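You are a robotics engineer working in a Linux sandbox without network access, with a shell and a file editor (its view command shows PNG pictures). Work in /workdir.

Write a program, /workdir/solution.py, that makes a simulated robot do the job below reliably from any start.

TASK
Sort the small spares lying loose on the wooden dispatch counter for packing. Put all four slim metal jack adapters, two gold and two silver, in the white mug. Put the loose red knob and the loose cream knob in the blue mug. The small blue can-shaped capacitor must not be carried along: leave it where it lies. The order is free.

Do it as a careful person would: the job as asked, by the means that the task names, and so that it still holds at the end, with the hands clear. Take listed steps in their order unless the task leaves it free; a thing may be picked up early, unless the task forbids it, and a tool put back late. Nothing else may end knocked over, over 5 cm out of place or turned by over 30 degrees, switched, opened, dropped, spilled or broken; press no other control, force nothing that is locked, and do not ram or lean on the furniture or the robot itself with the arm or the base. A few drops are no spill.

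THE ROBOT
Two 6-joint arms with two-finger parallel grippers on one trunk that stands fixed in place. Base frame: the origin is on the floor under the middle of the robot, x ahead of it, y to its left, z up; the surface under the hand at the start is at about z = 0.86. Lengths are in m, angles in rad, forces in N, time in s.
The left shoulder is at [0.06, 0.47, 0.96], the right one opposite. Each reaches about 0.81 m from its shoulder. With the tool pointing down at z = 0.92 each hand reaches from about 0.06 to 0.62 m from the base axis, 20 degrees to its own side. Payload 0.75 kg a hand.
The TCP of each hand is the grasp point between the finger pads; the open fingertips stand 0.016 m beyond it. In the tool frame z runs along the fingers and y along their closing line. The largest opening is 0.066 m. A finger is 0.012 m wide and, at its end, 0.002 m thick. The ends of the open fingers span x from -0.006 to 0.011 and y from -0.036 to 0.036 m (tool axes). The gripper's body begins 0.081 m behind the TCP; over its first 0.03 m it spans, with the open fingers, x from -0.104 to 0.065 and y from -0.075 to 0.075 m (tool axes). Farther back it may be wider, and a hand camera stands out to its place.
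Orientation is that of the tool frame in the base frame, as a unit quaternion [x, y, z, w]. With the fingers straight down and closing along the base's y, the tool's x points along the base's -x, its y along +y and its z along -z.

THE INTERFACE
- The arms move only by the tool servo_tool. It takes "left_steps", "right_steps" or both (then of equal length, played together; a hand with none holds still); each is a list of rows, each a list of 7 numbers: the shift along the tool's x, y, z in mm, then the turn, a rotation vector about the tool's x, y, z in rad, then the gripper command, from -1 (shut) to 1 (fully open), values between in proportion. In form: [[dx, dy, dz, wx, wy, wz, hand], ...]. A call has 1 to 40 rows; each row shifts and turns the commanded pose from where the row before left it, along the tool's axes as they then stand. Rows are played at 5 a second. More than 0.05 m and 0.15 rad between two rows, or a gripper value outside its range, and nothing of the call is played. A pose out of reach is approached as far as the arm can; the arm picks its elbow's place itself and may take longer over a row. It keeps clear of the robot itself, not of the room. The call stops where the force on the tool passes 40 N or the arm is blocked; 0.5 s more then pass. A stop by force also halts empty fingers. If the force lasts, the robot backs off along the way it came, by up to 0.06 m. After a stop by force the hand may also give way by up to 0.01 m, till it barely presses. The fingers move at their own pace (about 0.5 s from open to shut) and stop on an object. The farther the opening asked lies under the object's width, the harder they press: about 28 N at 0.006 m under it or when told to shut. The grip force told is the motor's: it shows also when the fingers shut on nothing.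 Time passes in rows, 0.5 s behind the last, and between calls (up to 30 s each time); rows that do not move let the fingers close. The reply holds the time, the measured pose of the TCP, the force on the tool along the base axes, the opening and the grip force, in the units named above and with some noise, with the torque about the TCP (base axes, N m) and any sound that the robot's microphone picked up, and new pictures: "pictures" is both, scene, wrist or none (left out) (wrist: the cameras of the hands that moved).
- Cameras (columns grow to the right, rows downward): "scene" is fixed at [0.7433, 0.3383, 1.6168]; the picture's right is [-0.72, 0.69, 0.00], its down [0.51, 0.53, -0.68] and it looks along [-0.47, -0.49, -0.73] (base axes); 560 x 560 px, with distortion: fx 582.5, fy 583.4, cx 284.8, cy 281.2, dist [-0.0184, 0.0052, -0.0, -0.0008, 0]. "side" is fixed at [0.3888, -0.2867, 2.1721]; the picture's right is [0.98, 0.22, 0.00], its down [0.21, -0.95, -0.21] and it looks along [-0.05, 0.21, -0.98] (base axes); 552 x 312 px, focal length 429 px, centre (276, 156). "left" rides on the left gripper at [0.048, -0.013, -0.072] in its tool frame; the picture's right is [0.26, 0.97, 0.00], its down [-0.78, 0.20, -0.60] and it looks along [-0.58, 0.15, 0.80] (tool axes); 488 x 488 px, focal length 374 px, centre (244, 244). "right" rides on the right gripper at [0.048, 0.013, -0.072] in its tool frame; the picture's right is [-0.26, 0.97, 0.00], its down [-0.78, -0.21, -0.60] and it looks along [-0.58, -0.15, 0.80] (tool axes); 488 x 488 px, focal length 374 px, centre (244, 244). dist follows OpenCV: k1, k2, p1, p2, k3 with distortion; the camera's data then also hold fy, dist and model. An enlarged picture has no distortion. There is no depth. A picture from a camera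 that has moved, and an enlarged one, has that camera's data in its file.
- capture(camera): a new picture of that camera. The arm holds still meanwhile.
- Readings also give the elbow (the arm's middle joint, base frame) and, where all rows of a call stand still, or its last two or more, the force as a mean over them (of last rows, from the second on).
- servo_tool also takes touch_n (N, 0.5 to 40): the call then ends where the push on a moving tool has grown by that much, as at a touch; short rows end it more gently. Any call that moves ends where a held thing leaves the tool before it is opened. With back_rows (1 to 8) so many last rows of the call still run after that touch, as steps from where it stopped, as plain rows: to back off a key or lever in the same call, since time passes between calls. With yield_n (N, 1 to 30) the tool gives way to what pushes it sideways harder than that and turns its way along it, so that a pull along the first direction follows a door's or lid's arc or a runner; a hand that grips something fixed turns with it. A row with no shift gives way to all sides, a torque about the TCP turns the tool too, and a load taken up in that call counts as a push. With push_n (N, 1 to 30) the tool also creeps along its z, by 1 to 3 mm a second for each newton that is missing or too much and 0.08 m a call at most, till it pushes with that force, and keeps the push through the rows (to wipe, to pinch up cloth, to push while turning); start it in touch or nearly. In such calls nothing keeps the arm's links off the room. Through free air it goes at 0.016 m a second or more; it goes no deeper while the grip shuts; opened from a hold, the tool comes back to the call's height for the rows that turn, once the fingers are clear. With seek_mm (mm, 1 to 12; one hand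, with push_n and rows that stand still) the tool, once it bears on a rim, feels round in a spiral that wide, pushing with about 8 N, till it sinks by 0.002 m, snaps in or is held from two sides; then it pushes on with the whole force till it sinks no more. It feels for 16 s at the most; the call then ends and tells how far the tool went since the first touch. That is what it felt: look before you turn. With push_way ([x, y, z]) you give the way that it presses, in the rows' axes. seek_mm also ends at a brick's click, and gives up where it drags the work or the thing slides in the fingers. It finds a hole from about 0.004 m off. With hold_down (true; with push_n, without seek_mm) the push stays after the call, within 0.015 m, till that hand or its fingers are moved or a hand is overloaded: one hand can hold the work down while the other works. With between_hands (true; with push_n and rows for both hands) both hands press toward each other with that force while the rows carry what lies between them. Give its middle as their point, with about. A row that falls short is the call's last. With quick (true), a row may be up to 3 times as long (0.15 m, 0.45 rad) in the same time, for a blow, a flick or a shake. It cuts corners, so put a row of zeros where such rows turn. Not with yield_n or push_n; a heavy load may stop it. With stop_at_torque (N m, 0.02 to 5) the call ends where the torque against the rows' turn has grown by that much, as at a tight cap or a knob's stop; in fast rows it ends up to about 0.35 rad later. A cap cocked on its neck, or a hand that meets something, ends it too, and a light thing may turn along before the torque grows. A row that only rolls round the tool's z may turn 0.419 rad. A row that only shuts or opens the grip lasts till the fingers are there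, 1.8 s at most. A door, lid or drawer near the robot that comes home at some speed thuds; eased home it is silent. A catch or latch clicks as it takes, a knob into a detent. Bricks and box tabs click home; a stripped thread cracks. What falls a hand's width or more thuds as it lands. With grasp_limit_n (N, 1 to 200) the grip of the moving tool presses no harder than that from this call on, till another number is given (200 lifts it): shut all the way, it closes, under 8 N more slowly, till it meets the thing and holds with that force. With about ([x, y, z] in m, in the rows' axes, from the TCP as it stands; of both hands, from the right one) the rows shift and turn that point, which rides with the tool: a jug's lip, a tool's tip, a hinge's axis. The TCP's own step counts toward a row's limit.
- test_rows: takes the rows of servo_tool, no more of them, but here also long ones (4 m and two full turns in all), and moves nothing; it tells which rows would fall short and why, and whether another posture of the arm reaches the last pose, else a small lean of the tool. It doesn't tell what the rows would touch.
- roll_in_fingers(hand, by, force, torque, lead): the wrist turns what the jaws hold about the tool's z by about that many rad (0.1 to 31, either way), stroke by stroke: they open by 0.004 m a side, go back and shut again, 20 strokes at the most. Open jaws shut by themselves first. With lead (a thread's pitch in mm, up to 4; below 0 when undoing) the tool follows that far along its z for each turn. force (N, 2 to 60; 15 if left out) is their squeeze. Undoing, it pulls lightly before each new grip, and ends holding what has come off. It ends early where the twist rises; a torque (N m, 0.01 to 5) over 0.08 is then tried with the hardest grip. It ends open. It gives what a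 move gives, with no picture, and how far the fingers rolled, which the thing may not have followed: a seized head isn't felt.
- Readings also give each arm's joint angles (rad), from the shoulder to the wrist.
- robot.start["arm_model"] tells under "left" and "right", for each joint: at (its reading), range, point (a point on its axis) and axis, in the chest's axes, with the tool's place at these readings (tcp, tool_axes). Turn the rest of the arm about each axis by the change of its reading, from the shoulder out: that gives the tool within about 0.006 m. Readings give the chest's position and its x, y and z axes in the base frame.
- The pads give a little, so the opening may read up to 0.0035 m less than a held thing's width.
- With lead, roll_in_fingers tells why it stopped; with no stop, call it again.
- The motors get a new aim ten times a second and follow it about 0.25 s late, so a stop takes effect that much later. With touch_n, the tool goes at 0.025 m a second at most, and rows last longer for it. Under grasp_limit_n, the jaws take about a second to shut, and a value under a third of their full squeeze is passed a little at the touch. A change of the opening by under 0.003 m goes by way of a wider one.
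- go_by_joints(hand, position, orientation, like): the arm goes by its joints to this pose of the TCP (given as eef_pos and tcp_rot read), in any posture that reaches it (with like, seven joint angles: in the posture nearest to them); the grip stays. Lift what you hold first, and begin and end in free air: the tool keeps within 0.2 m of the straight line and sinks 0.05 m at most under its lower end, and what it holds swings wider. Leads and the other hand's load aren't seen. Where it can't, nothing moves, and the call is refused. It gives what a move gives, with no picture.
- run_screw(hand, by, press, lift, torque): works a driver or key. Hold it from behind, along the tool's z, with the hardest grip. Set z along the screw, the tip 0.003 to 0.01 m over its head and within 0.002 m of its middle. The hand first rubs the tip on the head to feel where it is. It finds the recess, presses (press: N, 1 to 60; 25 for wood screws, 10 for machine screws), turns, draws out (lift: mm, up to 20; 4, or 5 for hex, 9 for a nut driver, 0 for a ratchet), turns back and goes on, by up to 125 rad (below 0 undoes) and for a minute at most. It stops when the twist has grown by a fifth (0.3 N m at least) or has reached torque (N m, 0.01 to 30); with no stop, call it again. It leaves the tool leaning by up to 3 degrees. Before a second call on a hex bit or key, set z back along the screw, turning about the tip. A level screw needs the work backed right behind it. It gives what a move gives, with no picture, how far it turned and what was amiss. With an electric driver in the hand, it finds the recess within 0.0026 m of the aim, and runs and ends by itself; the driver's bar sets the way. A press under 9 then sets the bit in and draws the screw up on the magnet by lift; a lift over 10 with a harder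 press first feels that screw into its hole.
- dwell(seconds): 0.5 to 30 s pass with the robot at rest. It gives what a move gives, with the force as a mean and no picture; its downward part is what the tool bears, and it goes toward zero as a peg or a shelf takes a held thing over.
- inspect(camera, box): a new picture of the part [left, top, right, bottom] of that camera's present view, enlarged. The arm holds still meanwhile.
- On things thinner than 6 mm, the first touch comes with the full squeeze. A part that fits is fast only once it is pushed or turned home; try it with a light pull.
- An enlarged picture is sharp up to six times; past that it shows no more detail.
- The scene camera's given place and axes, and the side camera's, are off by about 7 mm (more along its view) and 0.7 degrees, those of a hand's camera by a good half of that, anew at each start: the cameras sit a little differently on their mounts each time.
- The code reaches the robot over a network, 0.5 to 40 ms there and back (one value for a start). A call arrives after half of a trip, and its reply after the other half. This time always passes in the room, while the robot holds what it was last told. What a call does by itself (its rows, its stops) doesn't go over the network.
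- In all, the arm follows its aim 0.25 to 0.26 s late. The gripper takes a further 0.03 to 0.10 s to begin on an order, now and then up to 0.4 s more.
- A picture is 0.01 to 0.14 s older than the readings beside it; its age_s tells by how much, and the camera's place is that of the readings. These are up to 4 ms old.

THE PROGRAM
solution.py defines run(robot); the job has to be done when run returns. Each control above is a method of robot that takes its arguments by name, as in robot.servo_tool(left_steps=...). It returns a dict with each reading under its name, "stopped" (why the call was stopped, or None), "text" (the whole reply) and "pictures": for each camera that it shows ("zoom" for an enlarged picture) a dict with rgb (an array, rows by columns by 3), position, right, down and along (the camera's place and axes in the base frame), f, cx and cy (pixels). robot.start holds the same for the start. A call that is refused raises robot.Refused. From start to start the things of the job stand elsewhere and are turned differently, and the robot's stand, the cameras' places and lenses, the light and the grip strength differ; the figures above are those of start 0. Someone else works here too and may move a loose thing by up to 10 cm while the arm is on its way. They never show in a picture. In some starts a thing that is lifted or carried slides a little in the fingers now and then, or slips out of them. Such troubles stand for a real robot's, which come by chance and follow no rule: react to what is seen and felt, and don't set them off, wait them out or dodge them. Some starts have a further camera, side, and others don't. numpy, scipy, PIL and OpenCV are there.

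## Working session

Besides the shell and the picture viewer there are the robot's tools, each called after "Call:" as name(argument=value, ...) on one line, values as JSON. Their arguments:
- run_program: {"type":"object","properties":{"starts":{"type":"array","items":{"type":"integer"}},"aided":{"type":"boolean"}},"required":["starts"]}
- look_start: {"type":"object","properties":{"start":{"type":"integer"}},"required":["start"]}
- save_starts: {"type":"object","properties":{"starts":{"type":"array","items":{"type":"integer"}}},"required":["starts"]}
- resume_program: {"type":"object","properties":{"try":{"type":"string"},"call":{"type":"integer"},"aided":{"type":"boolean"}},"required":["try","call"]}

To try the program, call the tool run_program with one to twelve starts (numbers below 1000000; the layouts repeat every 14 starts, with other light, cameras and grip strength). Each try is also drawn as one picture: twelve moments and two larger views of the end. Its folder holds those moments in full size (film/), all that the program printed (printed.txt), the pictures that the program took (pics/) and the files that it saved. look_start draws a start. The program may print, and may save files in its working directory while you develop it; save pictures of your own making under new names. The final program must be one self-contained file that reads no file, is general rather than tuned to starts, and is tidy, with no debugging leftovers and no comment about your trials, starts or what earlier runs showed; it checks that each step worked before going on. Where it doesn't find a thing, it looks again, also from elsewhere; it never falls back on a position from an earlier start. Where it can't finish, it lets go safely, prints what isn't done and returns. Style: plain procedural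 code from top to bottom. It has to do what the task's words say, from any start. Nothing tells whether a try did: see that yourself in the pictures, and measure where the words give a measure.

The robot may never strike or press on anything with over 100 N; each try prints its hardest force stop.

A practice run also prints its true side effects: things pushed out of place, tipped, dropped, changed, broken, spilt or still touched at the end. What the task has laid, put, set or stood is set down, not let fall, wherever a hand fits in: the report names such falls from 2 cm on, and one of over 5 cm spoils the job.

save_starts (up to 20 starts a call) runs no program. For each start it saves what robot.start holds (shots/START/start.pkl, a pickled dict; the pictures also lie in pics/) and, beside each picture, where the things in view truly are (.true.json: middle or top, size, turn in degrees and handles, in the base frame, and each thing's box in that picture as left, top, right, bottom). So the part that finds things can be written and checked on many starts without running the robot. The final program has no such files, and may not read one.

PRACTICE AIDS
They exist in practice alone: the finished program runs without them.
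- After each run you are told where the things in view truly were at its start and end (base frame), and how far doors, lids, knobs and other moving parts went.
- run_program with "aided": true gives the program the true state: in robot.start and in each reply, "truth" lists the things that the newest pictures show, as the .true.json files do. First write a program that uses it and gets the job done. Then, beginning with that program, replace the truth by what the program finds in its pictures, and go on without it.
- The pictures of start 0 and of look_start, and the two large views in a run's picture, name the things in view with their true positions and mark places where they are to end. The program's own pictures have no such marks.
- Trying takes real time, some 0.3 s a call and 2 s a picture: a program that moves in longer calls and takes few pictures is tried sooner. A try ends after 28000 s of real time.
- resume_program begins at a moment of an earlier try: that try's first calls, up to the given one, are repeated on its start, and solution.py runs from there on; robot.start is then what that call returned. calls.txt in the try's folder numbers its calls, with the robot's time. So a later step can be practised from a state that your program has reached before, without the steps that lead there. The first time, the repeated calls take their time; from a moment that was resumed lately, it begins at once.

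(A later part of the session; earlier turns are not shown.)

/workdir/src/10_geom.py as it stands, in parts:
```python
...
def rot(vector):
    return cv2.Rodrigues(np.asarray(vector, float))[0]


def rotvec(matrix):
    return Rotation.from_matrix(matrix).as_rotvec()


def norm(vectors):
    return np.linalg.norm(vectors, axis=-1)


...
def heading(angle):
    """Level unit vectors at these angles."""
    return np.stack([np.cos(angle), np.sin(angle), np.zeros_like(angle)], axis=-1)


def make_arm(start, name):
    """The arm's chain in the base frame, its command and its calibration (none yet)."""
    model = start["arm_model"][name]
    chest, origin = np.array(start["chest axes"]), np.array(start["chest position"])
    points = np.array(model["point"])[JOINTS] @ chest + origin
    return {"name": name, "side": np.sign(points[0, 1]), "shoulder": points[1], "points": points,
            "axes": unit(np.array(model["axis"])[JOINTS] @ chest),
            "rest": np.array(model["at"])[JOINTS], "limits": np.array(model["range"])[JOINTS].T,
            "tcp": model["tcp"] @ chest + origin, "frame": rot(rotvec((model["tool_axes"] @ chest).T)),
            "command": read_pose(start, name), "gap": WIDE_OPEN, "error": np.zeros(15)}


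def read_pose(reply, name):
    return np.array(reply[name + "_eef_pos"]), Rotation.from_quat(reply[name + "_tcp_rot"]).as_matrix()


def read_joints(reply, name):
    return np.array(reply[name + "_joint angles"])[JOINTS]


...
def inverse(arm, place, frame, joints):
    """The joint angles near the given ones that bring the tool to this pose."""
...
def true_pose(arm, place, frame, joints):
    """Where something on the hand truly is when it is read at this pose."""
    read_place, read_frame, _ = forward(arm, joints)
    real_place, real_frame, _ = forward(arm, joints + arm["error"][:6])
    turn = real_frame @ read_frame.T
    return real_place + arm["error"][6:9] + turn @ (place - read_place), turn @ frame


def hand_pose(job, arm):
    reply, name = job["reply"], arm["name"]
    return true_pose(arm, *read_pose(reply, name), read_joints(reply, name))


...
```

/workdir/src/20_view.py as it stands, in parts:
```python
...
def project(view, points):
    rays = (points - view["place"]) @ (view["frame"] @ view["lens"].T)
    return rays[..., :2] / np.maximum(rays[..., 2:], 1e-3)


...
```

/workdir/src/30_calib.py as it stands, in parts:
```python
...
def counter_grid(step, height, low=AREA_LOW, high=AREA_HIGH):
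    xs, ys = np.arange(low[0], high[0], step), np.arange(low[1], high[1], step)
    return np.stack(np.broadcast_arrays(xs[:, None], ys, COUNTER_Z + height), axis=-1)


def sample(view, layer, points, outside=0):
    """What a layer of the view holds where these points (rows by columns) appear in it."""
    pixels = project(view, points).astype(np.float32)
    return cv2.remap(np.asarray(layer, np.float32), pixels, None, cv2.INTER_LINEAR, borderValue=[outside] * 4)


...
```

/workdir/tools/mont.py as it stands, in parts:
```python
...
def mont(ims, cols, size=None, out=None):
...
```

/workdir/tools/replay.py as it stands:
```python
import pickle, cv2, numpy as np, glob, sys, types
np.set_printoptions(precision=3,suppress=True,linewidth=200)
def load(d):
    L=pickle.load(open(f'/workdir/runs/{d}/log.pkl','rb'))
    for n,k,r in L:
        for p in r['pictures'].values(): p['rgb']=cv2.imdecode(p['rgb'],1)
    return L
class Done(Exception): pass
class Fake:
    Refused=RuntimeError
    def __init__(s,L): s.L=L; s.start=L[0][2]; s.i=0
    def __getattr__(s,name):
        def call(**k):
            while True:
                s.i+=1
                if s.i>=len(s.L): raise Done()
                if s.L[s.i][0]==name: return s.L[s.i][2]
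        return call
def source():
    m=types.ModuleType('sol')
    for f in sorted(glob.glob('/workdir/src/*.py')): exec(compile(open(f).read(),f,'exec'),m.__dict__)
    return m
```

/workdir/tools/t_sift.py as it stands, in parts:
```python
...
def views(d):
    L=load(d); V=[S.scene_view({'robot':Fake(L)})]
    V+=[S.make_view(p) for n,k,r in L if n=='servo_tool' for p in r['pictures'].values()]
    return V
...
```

```bash
cd /workdir && python3 tools/t_cal.py 006_start31 006_start32 006_start34 006_start35 005_start5 005_start8 005_start13 | grep res; cat > tools/t_fing.py <<'EOF'
import sys,glob; sys.path.insert(0,'/workdir/tools')
from replay import *; from mont import mont
from scipy import ndimage
S=source()
ims=[];R=[]
for f in sorted(glob.glob('/tmp/cal_*.pkl')):
    job,V,T=pickle.load(open(f,'rb'))
    for arm in job['arms']:
        mx=np.max([v['colours'][...,2]+np.maximum(v['colours'][...,0]+arm['wood'][0],0) for v in arm['views']],axis=0)-arm['wood'][0]
        v=arm['views'][0]; pl,fr=S.true_pose(arm,*v['hand'],v['joints'])
        cam={'lens':v['lens'],'place':(v['place']-pl)@fr,'frame':fr.T@v['frame']}
        row=[]
        dark=mx<-0.6
        for s in (-1,1):
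            ends=S.project(cam,np.array([[x,s*0.033,0.016] for x in (-0.004,0.006)]))
            c=ends.mean(0)
            px=np.argwhere(dark)[:,::-1]; px=px[S.norm(px-c)<45]
            hull=cv2.approxPolyDP(cv2.convexHull(px.astype('f4')),1.5,True)[:,0]
            for e in ends:
                p=hull[np.argmin(S.norm(hull-e))]
                ray=cam['frame']@np.linalg.inv(cam['lens'])@np.r_[p,1]
                row+=list((cam['place']+ray*(0.016-cam['place'][2])/ray[2])[:2]*1000)
        print(f[9:-4],arm['name'][0],np.round(row,1),np.percentile(mx[dark],[50,90,99]).round(2),arm['wood'].round(2)); R.append(row)
R=np.array(R)
for i in (0,1): print(R[i::2].mean(0),R[i::2].std(0))
EOF
python3 tools/t_fing.py
```

```text
006_start31 res 0.29 links 77 nfev 17 cpu 4.3
006_start32 res 0.3 links 76 nfev 18 cpu 4.5
006_start34 res 0.32 links 74 nfev 19 cpu 4.2
006_start35 res 0.28 links 67 nfev 17 cpu 4.4
005_start5 res 0.33 links 68 nfev 19 cpu 4.6
005_start8 res 0.28 links 68 nfev 15 cpu 4.1
005_start13 res 0.38 links 68 nfev 17 cpu 4.4
005_start13 l [ -1.7 -33.    8.3 -33.   -0.2  33.    7.7  32.9] [-1.44 -1.08 -0.84] [0.45 0.54 4.18]
005_start13 r [  0.  -32.9   8.3 -32.7   1.2  33.7  10.   33.7] [-1.24 -0.78 -0.65] [0.39 0.47 4.45]
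005_start5 l [ -2.7 -33.3   7.4 -33.2  -1.4  34.    7.7  33.8] [-1.37 -1.11 -0.77] [0.4 0.5 4.2]
005_start5 r [ -2.2 -34.7   7.3 -34.7  -2.1  32.8   7.7  33.2] [-1.28 -0.76 -0.65] [0.4  0.47 4.55]
005_start8 l [ -1.1 -34.1   8.  -34.3  -1.4  32.9   8.   33.1] [-1.51 -0.98 -0.8 ] [0.34 0.46 4.57]
005_start8 r [ -2.5 -33.2   6.4 -33.2  -3.3  33.8   6.3  34. ] [-1.29 -0.74 -0.64] [0.34 0.45 4.43]
006_start28 l [ -2.3 -33.6   7.5 -33.8  -1.3  33.1   6.4  33. ] [-1.34 -1.03 -0.79] [0.37 0.49 4.46]
006_start28 r [ -1.2 -33.6   7.6 -33.6  -1.7  33.2   8.2  33.2] [-1.23 -0.74 -0.64] [0.39 0.45 4.54]
006_start29 l [ -2.5 -33.3   7.6 -33.5  -1.4  33.3   7.4  33. ] [-1.39 -1.   -0.8 ] [0.38 0.47 4.27]
006_start29 r [ -1.3 -34.4   8.2 -34.4  -1.3  32.3   8.4  32.9] [-1.24 -0.83 -0.71] [0.38 0.44 4.49]
006_start30 l [ -2.6 -33.5   7.2 -33.7  -2.3  33.1   7.6  33.4] [-1.38 -1.08 -0.84] [0.37 0.46 4.34]
006_start30 r [ -0.5 -32.3   8.3 -32.2  -0.9  33.7   8.4  34. ] [-1.27 -0.79 -0.69] [0.37 0.43 4.58]
006_start31 l [ -2.1 -32.9   7.5 -33.   -1.5  33.3   7.9  33.7] [-1.41 -1.11 -0.83] [0.41 0.48 4.25]
006_start31 r [ -0.4 -32.9   8.3 -32.9  -1.1  33.8   9.   33.8] [-1.2  -0.92 -0.62] [0.38 0.43 4.47]
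006_start32 l [ -0.5 -33.2   9.  -33.4   0.2  33.2   9.5  33.3] [-1.52 -1.17 -0.74] [0.38 0.5  4.16]
006_start32 r [ -1.  -34.1   8.2 -34.5  -1.   32.2   8.4  32.4] [-1.25 -0.95 -0.62] [0.39 0.47 4.41]
006_start34 l [ -2.1 -33.3   7.6 -33.2  -1.4  33.8   7.7  34. ] [-1.43 -1.03 -0.77] [0.43 0.49 4.3 ]
006_start34 r [ -1.5 -34.3   7.4 -34.4  -1.5  32.8   8.3  33. ] [-1.19 -0.75 -0.64] [0.34 0.41 4.53]
006_start35 l [ -2.  -33.1   7.6 -33.2  -1.5  34.5   6.6  34.6] [-1.39 -1.09 -0.78] [0.35 0.46 4.41]
006_start35 r [ -1.9 -34.4   7.9 -34.7  -2.1  32.9   7.5  33.2] [-1.16 -0.74 -0.64] [0.4  0.49 4.55]
[ -1.962 -33.32    7.767 -33.431  -1.207  33.44    7.648  33.486] [0.656 0.32  0.502 0.373 0.683 0.486 0.795 0.51 ]
[ -1.248 -33.674   7.804 -33.721  -1.365  33.103   8.222  33.343] [0.773 0.764 0.577 0.858 1.102 0.581 0.908 0.506]
```

```bash
cd /workdir
cat > tools/t_fuse.py <<'EOF'
import sys,glob; sys.path.insert(0,'/workdir/tools')
from replay import *; from mont import mont
from scipy import ndimage
S=source()
ims=[]
for d in sys.argv[1:]:
    job,V,T=pickle.load(open(f'/tmp/cal_{d}.pkl','rb'))
    V[0]['free']=V[0]['rgb'].max(2)>0
    for arm in job['arms']:
        mx=np.max([v['colours'][...,2]+v['colours'][...,0] for v in arm['views']],axis=0)
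        free=ndimage.binary_erosion(mx>-0.6,iterations=3)
        for v in arm['views']: v['free']=free
    G=S.counter_grid(0.001,0.006,(0.28,-0.4),(0.66,0.3))
    W=np.array([S.sample(v,v['free'],G)*(v['lens'][0,0]*(v['place'][2]-.86)/S.norm(G-v['place'])**2/1000)**2 for v in V])
    C=np.array([S.sample(v,v['colours'],G) for v in V])
    wood=np.array([S.sample(v,v['wood'],G) for v in V])
    c=(C*W[...,None]).sum(0)/(W.sum(0)[...,None]+1e-6)
    g=c[...,2]+4.7; rgb=np.clip(np.exp(np.dstack([g+c[...,0]*2,g,g-c[...,1]*2])),0,255).astype('u1')
    w=((wood*W).sum(0)/(W.sum(0)+1e-6)*255).astype('u1')
    ims+=[rgb[::-1,::-1],np.dstack([w]*3)[::-1,::-1]]
mont(ims,2,None,'view/a.png')
EOF
python3 tools/t_fuse.py 006_start28 005_start8 006_start35
```

```text
(no output)
```

View /workdir/view/a.png

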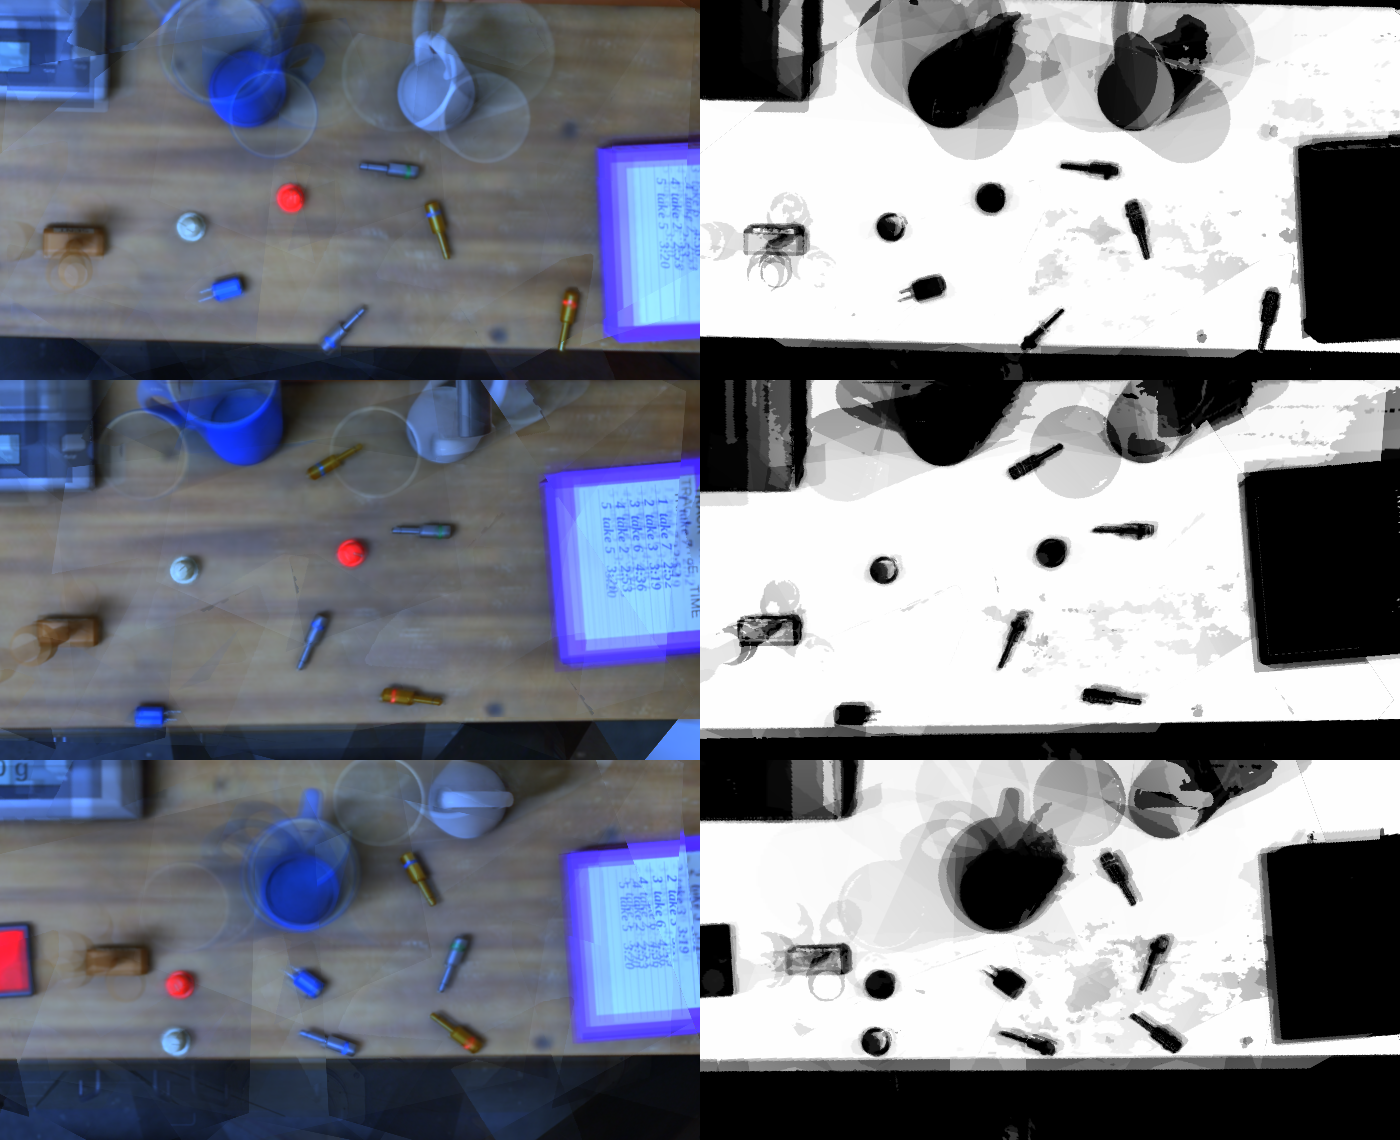

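```bash
cd /workdir && sed -e 's/0.001,0.006,(0.28,-0.4),(0.66,0.3)/0.0007,0.094,(0.46,-0.35),(0.72,0.15)/' -e 's/ims+=.*/ims+=[rgb[::-1,::-1]]/' tools/t_fuse.py > tools/t_fuse2.py && python3 tools/t_fuse2.py 006_start28 005_start8 006_start35 006_start30 006_start29 006_start31
```

```text
(no output)
```

View /workdir/view/a.png

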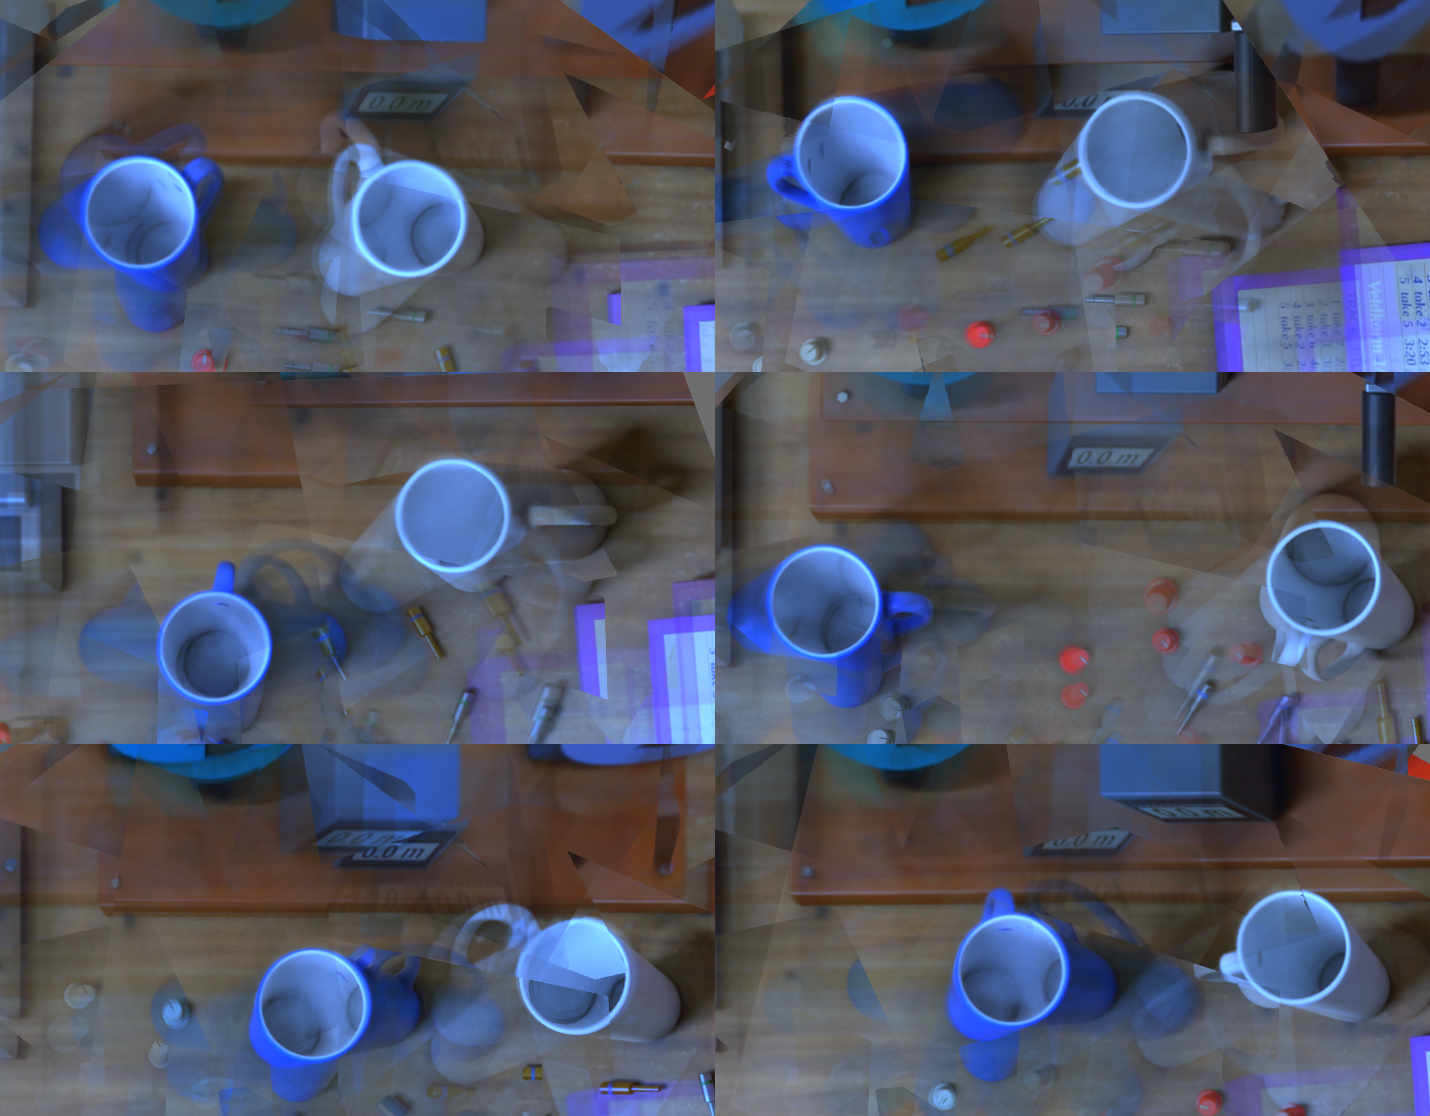

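```bash
cd /workdir && cat > tools/t_db.py <<'EOF'
import sys,glob; sys.path.insert(0,'/workdir/tools')
from replay import *
S=source()
for d in sys.argv[1:]:
    L=load(d)
    for nm in ('left','right'):
        arm=S.make_arm(L[0][2],nm); p,f=arm['command']; q=S.read_joints(L[0][2],nm); X=[]
        for n,k,r in L:
            if nm+'_steps' not in k: continue
            Q=[q]
            for row in k[nm+'_steps']:
                p=p+f@np.array(row[:3])/1000; f=f@S.rot(row[3:6]); q=S.inverse(arm,p,f,q)
                if np.any(row[:6]): Q.append(q)
            dq=Q[-1]-Q[max(0,len(Q)-4)]
            X.append((np.sign(dq)*(abs(dq)>0.02),S.read_joints(r,nm)-q))
        X=np.array(X); out=[]
        for j in range(6):
            m=X[:,0,j]!=0
            if m.sum()<3: out.append('    -   '); continue
            A=np.c_[-X[m,0,j],np.ones(m.sum())]; c=np.linalg.lstsq(A,X[m,1,j],rcond=None)[0]
            out.append('%5.1f%+6.1f(%3.1f)'%(c[0]*1000,c[1]*1000,1000*np.std(A@c-X[m,1,j])))
        print(d,nm[0],' | '.join(out))
EOF
python3 tools/t_db.py 006_start28 006_start29 006_start30 006_start31 005_start8
cat > tools/t_fing.py <<'EOF'
import sys,glob; sys.path.insert(0,'/workdir/tools')
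from replay import *; from mont import mont
S=source()
job,V,T=pickle.load(open('/tmp/cal_006_start31.pkl','rb')); ims=[]
for arm in job['arms']:
    v=arm['views'][0]; pl,fr=S.true_pose(arm,*v['hand'],v['joints'])
    mx=np.max([v['rgb'] for v in arm['views']],axis=0); mx=(255*(mx/255.)**0.5).astype('u1')
    for s in (-1,1):
        for z,x0,x1,y0,y1 in [(16,-2,8,0,2),(-10,-11,16,0,13),(-33,-20,23,0,24),(-50,-28,28,0,26)]:
            P=np.array([[x0,33+y0,z],[x1,33+y0,z],[x1,33+y1,z],[x0,33+y1,z]])*[1,s,1]/1000
            cv2.polylines(mx,[S.project(v,pl+P@fr.T).round().astype('i4')],True,(0,255,0))
    ims.append(mx)
mont(ims,2,(650,650),'view/a.png')
EOF
python3 tools/t_fing.py
```

```text
006_start28 l  -0.2  -7.2(4.0) |  11.5  +3.5(7.6) |   3.7  +0.6(8.3) |     -    |   1.5  -0.7(5.7) |   4.2  -5.7(8.9)
006_start28 r   0.0  -7.7(6.0) |   9.0  +8.6(9.7) |   3.3  -1.7(5.1) |     -    |   3.2  +4.8(4.9) |   4.5  -8.4(10.2)
006_start29 l   3.0  +3.2(2.9) |   5.9 +19.5(13.5) |   2.8  -9.0(11.0) |     -    |   0.4  +7.5(8.6) |   5.3  +0.3(3.4)
006_start29 r   4.1  -1.2(4.6) |  13.6  +7.2(12.7) |  10.2  -2.5(8.5) |     -    |   2.6  +4.1(5.7) |   4.5  -1.0(3.9)
006_start30 l  -3.6  -9.7(8.4) |  13.7  -3.1(9.9) |   6.8 +12.4(11.8) |     -    |   9.5  -4.7(4.4) |   2.6  -8.0(11.4)
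006_start30 r   1.3  -0.7(4.4) |   8.8 +16.9(18.0) |   5.7 -15.2(21.9) |     -    |  -1.9 +11.4(9.0) |   5.1  -1.7(2.6)
006_start31 l   2.3  +4.7(2.2) |  14.1  +9.3(10.6) |  14.6  +4.5(6.0) |     -    |   6.5  +1.2(4.9) |   8.1  -0.9(2.1)
006_start31 r   5.8  +2.9(6.2) |  13.5 +14.1(12.5) |   6.8  -8.2(12.3) |     -    |  -0.4  +7.2(5.3) |   5.8  +1.9(4.0)
005_start8 l  -1.2  -8.9(7.3) |   9.7  +6.3(9.5) |   1.7  +0.7(11.3) |     -    |   2.6  +2.6(5.2) |  -3.7  -4.8(9.2)
005_start8 r  -3.3  -5.8(7.1) |  10.0  +8.0(9.5) |   3.4  -1.6(10.2) |     -    |   4.0  +2.4(6.8) |  -2.5  -5.0(9.5)
```

View /workdir/view/a.png

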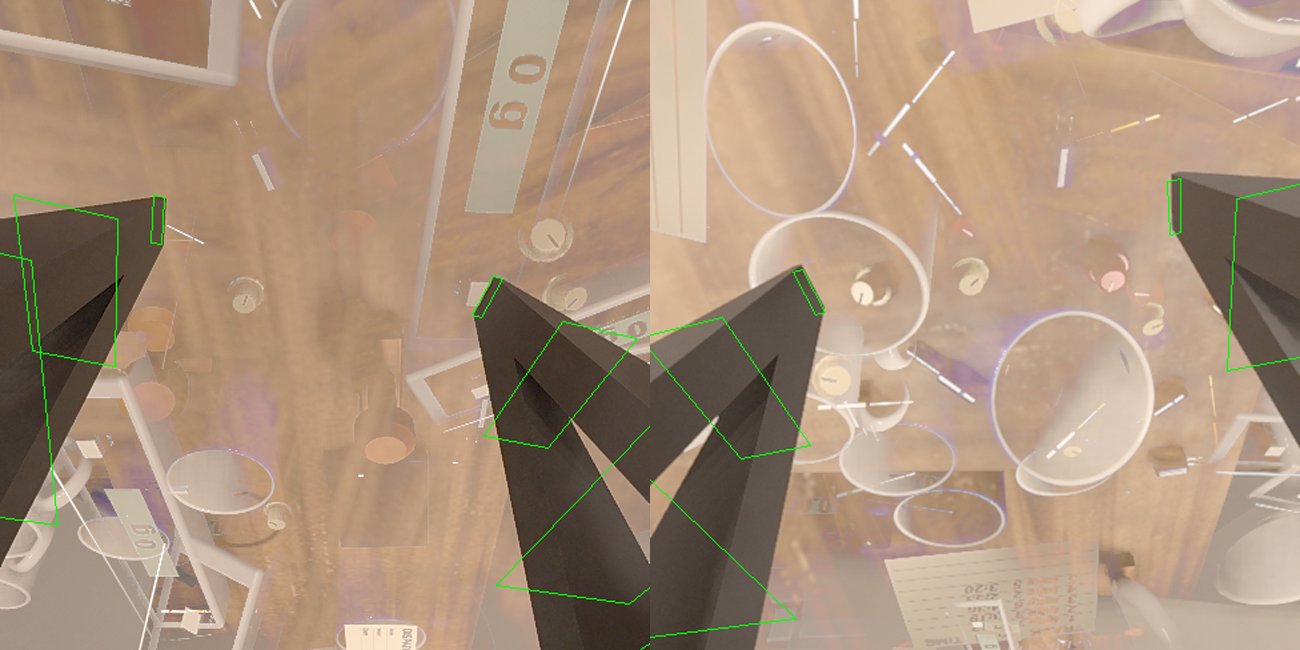

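```bash
cd /workdir && cp -r src src_v1 && cat > src/20_view.py <<'EOF'
# ---------------------------------------------------------------- pictures

def project(view, points):
    rays = (points - view["place"]) @ (view["frame"] @ view["lens"].T)
    return rays[..., :2] / np.maximum(rays[..., 2:], 1e-3)


def unproject(view, pixels):
    """The points of the counter that these pixels show."""
    to_ray = view["frame"] @ np.linalg.inv(view["lens"])
    rays = pixels @ to_ray[:, :2].T + to_ray[:, 2]
    return view["place"] + rays * (COUNTER_Z - view["place"][2]) / rays[..., 2:]


def level_grid(height, low=AREA_LOW, high=AREA_HIGH, step=CELL):
    """Points at this height over the counter, x by y."""
    xs, ys = (np.arange(low[axis], high[axis] - step / 2, step) for axis in (0, 1))
    return np.stack(np.broadcast_arrays(xs[:, None], ys, COUNTER_Z + height), axis=-1)


def sample(view, layer, grid):
    """What a layer of the view holds where the grid's points appear in it."""
    return cv2.remap(layer.astype(np.float32), project(view, grid).astype(np.float32), None, cv2.INTER_LINEAR)


def blur(values, weights, width):
    weights = weights.astype(np.float32)
    return cv2.GaussianBlur(values * weights, (0, 0), width) / (cv2.GaussianBlur(weights, (0, 0), width) + 1e-3)


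def outline(view, points):
    """The pixels that a convex solid with these corners covers."""
    covered = np.zeros(view["rgb"].shape[:2], np.uint8)
    points = points[(points - view["place"]) @ view["frame"][:, 2] > 0.01]
    if len(points):
        cv2.fillConvexPoly(covered, cv2.convexHull(project(view, points).astype(np.int32)), 1)
    return cv2.dilate(covered, np.ones((9, 9), np.uint8)) > 0


def make_view(arm, reply):
    """The hand camera's picture in this reply. Its colours are redness, yellowness and brightness."""
    picture = reply["pictures"][arm["name"]]
    rgb = np.asarray(picture["rgb"])
    red, green, blue = cv2.split(np.log(cv2.GaussianBlur(rgb.astype(np.float32), (0, 0), 0.8) + 4))
    frame = rot(rotvec(np.column_stack([picture["right"], picture["down"], picture["along"]])))
    view = {"arm": arm, "reply": reply, "joints": read_joints(reply, arm), "read": (np.array(picture["position"]), frame),
            "lens": np.array([[picture["f"], 0, picture["cx"] - 0.5], [0, picture["f"], picture["cy"] - 0.5], [0, 0, 1]]),
            "rgb": rgb, "colours": np.dstack([red - green, green - blue, green])}
    correct_view(view)
    return view


def correct_view(view):
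    """Puts the view's camera where the calibration says that it was."""
    (place, frame), mount = view["read"], view["arm"]["error"][9:]
    view["place"], view["frame"] = true_pose(view["arm"], place + frame @ mount[:3], frame @ rot(mount[3:]), view["joints"])


def wood_colour(views):
    """How the counter looks to the camera that took these views."""
    grid = level_grid(0, step=0.004)
    colours = np.concatenate([sample(view, view["colours"], grid).reshape(-1, 3) for view in views])
    wood = np.array([0.37, 0.5, 4.4])
    for spread in ([0.2, 0.3, 1.0], [0.1, 0.2, 0.8], [0.07, 0.15, 0.7]):
        wood = np.median(colours[(abs(colours - wood) < spread).all(axis=1)], axis=0)
    return wood


def add_layers(view):
    """Adds the colours relative to the wood nearby, how unlike wood they are, and where the hand hides nothing."""
    arm = view["arm"]
    place, frame = hand_pose(view["reply"], arm)
    solids = [*finger_points(view["reply"][arm["name"] + "_finger_gap"]), arm["load"]]
    view["clear"] = ~np.any([outline(view, place + solid @ frame.T) for solid in solids], axis=0)
    colours = view["colours"] - arm["wood"]
    wood = (abs(colours) < [0.12, 0.3, 0.9]).all(axis=-1) & view["clear"]
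    red, yellow, bright = (layer - cv2.resize(blur(layer[::4, ::4], wood[::4, ::4], 10), wood.shape[::-1])
                           for layer in cv2.split(colours))
    unlike = norm(np.dstack([(red - 0.2 * yellow) / 0.055, yellow / 0.12, np.maximum(bright / 0.3, -bright / 0.6)]))
    view["layers"] = np.dstack([red, yellow, bright, np.clip(unlike - 1, 0, 1)])


def top_view(views, grid, mugs=()):
    """The mean of the views' layers at the grid's points, and where any view sees them past hands and mugs."""
    total, weights = 0, 1e-6
    for view in views:
        clear = view["clear"].copy()
        for mug in mugs:
            rim = mug + MUG_RADIUS * heading(np.arange(0, 2 * np.pi, 0.2))
            clear &= ~outline(view, np.vstack([rim, rim - MUG_HEIGHT * UP]))
        weight = (sample(view, clear, grid) > 0.99) * (view["place"][2] - grid[..., 2]) / norm(grid - view["place"]) ** 2
        total, weights = total + weight[..., None] * sample(view, view["layers"], grid), weights + weight
    return *cv2.split((total / weights[..., None]).astype(np.float32)), weights > 0.5


EOF
cat > src/30_calib.py <<'EOF'
# ---------------------------------------------------------------- calibration

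def add_grain(view):
    """Finds marks in the wood's grain, described as they look from straight above."""
    grid = level_grid(0)
    _, _, bright, unlike, seen = top_view([view], grid)
    steep = norm(grid - view["place"]) < 2 * (view["place"][2] - COUNTER_Z)
    wood = ndimage.binary_erosion(seen & steep & (unlike < 0.9), iterations=3)
    grain = np.clip(128 + 1200 * wood * (blur(bright, wood, 0.8) - blur(bright, wood, 5)), 0, 255).astype(np.uint8)
    sift = cv2.SIFT_create(nfeatures=1500, contrastThreshold=0.015, edgeThreshold=12)
    marks = sift.detect(grain, ndimage.binary_erosion(wood, iterations=3).astype(np.uint8))
    upright = {mark.pt: cv2.KeyPoint(*mark.pt, max(mark.size, 4), 0) for mark in marks}
    marks, view["looks"] = sift.compute(grain, list(upright.values()))
    view["spots"] = np.array([mark.pt[::-1] for mark in marks]).reshape(-1, 2)
    view["marks"] = project(view, grid[0, 0] + CELL * np.pad(view["spots"], ((0, 0), (0, 1))))


def match_grain(first, second):
    """The pixels at which two views show the same marks, or None."""
    if min(len(first["spots"]), len(second["spots"])) < 12:
        return None
    near = (spatial.distance.cdist(first["spots"], second["spots"]) < 90).astype(np.uint8)
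    pairs = np.array([(two[0].queryIdx, two[0].trainIdx)
                      for two in cv2.BFMatcher().knnMatch(first["looks"], second["looks"], 2, near)
                      if len(two) == 2 and two[0].distance < 0.8 * two[1].distance])
    if len(pairs) < 12:
        return None
    warp, fits = cv2.estimateAffine2D(first["spots"][pairs[:, 0]], second["spots"][pairs[:, 1]], ransacReprojThreshold=2.5)
    if warp is None or fits.sum() < 12 or abs(warp[:, :2] - np.eye(2)).max() > 0.3:
        return None
    pairs = pairs[fits[:, 0] > 0][::int(fits.sum()) // 60 + 1]
    return first, first["marks"][pairs[:, 0]], second, second["marks"][pairs[:, 1]]


def calibrate(arms, views):
    """Finds the errors of the joints, the arms' feet and the cameras' mounts. Tells whether the views agree then."""
    for arm in arms:
        arm["wood"] = wood_colour([view for view in views if view["arm"] is arm])
    for view in views:
        add_layers(view)
        add_grain(view)
    links = [match_grain(first, second) for index, first in enumerate(views) for second in views[:index]]
    links = [link for link in links if link]
    if len(links) < 2 * len(views):
        return False

    def misses(guess):
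        for arm, error in zip(arms, guess.reshape(2, -1)):
            arm["error"] = error * ERROR_SPREAD
        for view in views:
            correct_view(view)
        pixels = np.concatenate([project(second, unproject(first, here)) - there for first, here, second, there in links])
        return np.r_[guess, (pixels / (1 + norm(pixels)[:, None] ** 2) ** 0.25).ravel()]

    fit = optimize.least_squares(misses, np.zeros(2 * len(ERROR_SPREAD)), method="lm", ftol=1e-4, x_scale=1.0)
    return np.median(abs(misses(fit.x))) < 0.7


EOF
python3 - <<'EOF'
import re
s=open('/workdir/src/10_geom.py').read()
s=s.replace('''"command": read_pose(start, name), "gap": WIDE_OPEN, "error": np.zeros(15)}''','''"gap": WIDE_OPEN, "load": NO_LOAD, "error": 0 * ERROR_SPREAD}''')
s=s.replace('''its command and its calibration (none yet)''','''its hand's state and its calibration (none yet)''')
s=s.replace('''def read_pose(reply, name):
    return np.array(reply[name + "_eef_pos"]), Rotation.from_quat(reply[name + "_tcp_rot"]).as_matrix()''','''def read_pose(reply, arm):
    return np.array(reply[arm["name"] + "_eef_pos"]), Rotation.from_quat(reply[arm["name"] + "_tcp_rot"]).as_matrix()''')
s=s.replace('''def read_joints(reply, name):
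    return np.array(reply[name + "_joint angles"])[JOINTS]''','''def read_joints(reply, arm):
    return np.array(reply[arm["name"] + "_joint angles"])[JOINTS]''')
s=s.replace('''def hand_pose(job, arm):
    reply, name = job["reply"], arm["name"]
    return true_pose(arm, *read_pose(reply, name), read_joints(reply, name))''','''def hand_pose(reply, arm):
    return true_pose(arm, *read_pose(reply, arm), read_joints(reply, arm))''')
s+='''def finger_points(gap):
    """Points along the edges of each finger, in the tool's axes."""
    z = np.linspace(TIP, -0.07, 18)
    half_width = np.interp(-z, [-TIP, 0.05], [0.005, 0.028])
    thickness = np.interp(-z, [-TIP, 0.033, 0.055], [0.002, 0.024, 0.026])
    middle = np.interp(-z, [-TIP, 0.05], [GRIP[0], 0])
    finger = np.vstack([np.column_stack([middle + edge * half_width, gap / 2 + outer * thickness, z])
                        for edge in (-1, 1) for outer in (0, 1)])
    return finger, finger * [1, -1, 1]


def hand_points(gap):
    """Points all over the hand, in the tool's axes."""
    blocks = [np.stack(np.meshgrid(*(np.linspace(low, high, int((high - low) / 0.02) + 2) for low, high in block)), axis=-1)
              for block in HAND_BLOCKS]
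    return np.vstack([*finger_points(gap), *(block.reshape(-1, 3) for block in blocks)])


'''
open('/workdir/src/10_geom.py','w').write(s)
EOF
cat > src/00_head.py <<'EOF'
"""Sorts the jack adapters into the white mug and the two knobs into the blue mug."""
import cv2
import numpy as np
from scipy import ndimage, optimize, spatial
from scipy.spatial.transform import Rotation

COUNTER_Z = 0.86
AREA_LOW = np.array([0.26, -0.52])      # the part of the counter that is searched
AREA_HIGH = np.array([0.74, 0.40])
CELL = 0.001                            # of the maps made of it
MUG_RADIUS = 0.039
MUG_HEIGHT = 0.095

UP = np.array([0.0, 0.0, 1.0])
FINGERS_DOWN = np.diag([-1.0, 1.0, -1.0])
JOINTS = [0, 1, 3, 4, 5, 6]             # the third joint reading is a dummy
HAND_LENGTH = 0.2                       # from the wrist to the TCP
REACH = 0.595                           # from the shoulder to the wrist, with the elbow still bent
TIP = 0.016                             # from the TCP to the fingertips
GRIP = np.array([0.003, 0.0, 0.011])    # where a small thing sits between the fingertips
WIDE_OPEN = 0.066
NO_LOAD = np.zeros((0, 3))

# The fingers' rail, the camera, its bracket and the motor: ranges along the tool's x, y and z.
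HAND_BLOCKS = [((-0.025, 0.026), (-0.08, 0.08), (-0.1, -0.067)), ((0.035, 0.069), (-0.032, 0.032), (-0.1, -0.066)),
               ((-0.12, -0.04), (-0.028, 0.028), (-0.13, -0.091)), ((-0.04, 0.04), (-0.039, 0.039), (-0.2, -0.1))]

# How far the joints, an arm's foot and its camera's place and axes may be from what the robot tells.
ERROR_SPREAD = np.repeat([0.035, 0.007, 0.004, 0.006], [6, 3, 3, 3])

# Where the left hand looks from, mirrored for the right one: x, y, z, tilt and roll in degrees.
LOOKOUTS = [(0.50, 0.34, 1.07, 0, -85), (0.50, 0.19, 1.08, 22, -150), (0.33, 0.06, 1.10, 0, 30),
            (0.51, 0.01, 1.07, 35, 135), (0.42, 0.08, 1.05, 5, 120), (0.33, 0.26, 1.10, 5, -5)]


EOF
cat > tools/t_cal.py <<'EOF'
import sys,time,pickle; sys.path.insert(0,'/workdir/tools')
from replay import *
S=source()
def survey(d):
    L=load(d); job={}
    job['arms']=[S.make_arm(L[0][2],n) for n in ('left','right')]
    V=[S.make_view(arm,r) for n,k,r in L for arm in job['arms'] if n=='servo_tool' and arm['name'] in r['pictures']][:12]
    T={}
    for n,k,r in L[:23]:
        for t in r.get('truth',[]) if isinstance(r.get('truth',[]),list) else r['truth']['things']: T[(t['name'],tuple(np.round(t['centre'],2)))]=t
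    return job,V,list(T.values())
if __name__=='__main__':
  for d in sys.argv[1:]:
    job,V,T=survey(d); t=time.process_time()
    res=S.calibrate(job['arms'],V)
    print(d,res,'cpu',round(time.process_time()-t,1),*[(arm['error'][6:12]*1000).round(1) for arm in job['arms']],job['arms'][0]['wood'])
    for v in V: S.add_layers(v)
    pickle.dump((job,V,T),open(f'/tmp/cal_{d}.pkl','wb'))
EOF
python3 tools/t_cal.py $(ls runs | grep -E '^00[56]')
cat > tools/t_fuse.py <<'EOF'
import sys,glob; sys.path.insert(0,'/workdir/tools')
from replay import *; from mont import mont
S=source()
ims=[]
for d in sys.argv[1:]:
    job,V,T=pickle.load(open(f'/tmp/cal_{d}.pkl','rb'))
    G=S.level_grid(0.006,(0.28,-0.4),(0.66,0.3))
    a,b,l,u,seen=S.top_view(V,G)
    g=l+4.8; rgb=np.clip(np.exp(np.dstack([g+a*2,g,g-b*2])),0,255).astype('u1')
    ims+=[rgb[::-1,::-1],np.dstack([(u*255).astype('u1')]*3)[::-1,::-1]]
mont(ims,2,None,'view/a.png')
EOF
python3 tools/t_fuse.py 006_start28 005_start13 006_start32
```

```text
005_start13 True cpu 4.0 [-0.4 -1.2 -0.9  2.4  1.9  0.7] [ 0.4  1.2  0.8 -0.4 -5.2 -4. ] [0.457 0.576 4.068]
005_start5 True cpu 3.8 [ 1.2  2.1  1.1  4.2  0.7 -0.9] [-1.2 -2.1 -5.5  0.4  2.2 -1.4] [0.406 0.531 4.113]
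005_start8 True cpu 3.7 [ 0.6  0.7 -2.2 -1.  -2.2 -9.2] [-0.6 -0.7  2.4 -2.2  0.9  2. ] [0.349 0.484 4.506]
006_start28 True cpu 3.6 [-0.5 -0.3  1.6  2.5 -1.   3.3] [ 0.5  0.3  1.8 -3.2  0.1 -4.8] [0.382 0.511 4.404]
006_start29 True cpu 3.9 [-0.9  0.4 -0.6  2.   3.8 -3.4] [ 0.9 -0.4 -1.1 -0.5 -0.5  0.6] [0.383 0.498 4.23 ]
006_start30 True cpu 4.2 [-0.5  0.7 -3.3 -0.3  3.1  1.7] [ 0.5 -0.7  0.5 -0.2  1.7  0.6] [0.377 0.478 4.274]
006_start31 True cpu 4.1 [ 0.3  0.5  0.9 -0.  -2.5 -0.9] [-0.3 -0.5 -2.1 -2.1 -1.1  9.6] [0.421 0.505 4.198]
006_start32 True cpu 4.2 [-0.   4.6  4.7 -2.9  3.4  8.6] [ 0.  -4.6  4.8 -2.5  2.6  1.6] [0.393 0.533 4.095]
006_start34 True cpu 4.3 [-0.4 -1.7 -5.1 -0.7  2.6 -1. ] [ 0.4  1.7 -5.4  0.9  3.7 -1.9] [0.437 0.527 4.222]
006_start35 True cpu 4.0 [ 0.8 -3.3 -3.1 -0.  -2.  -1.4] [-0.8  3.3 -1.4  2.3 -1.2 -8.7] [0.358 0.486 4.382]
```

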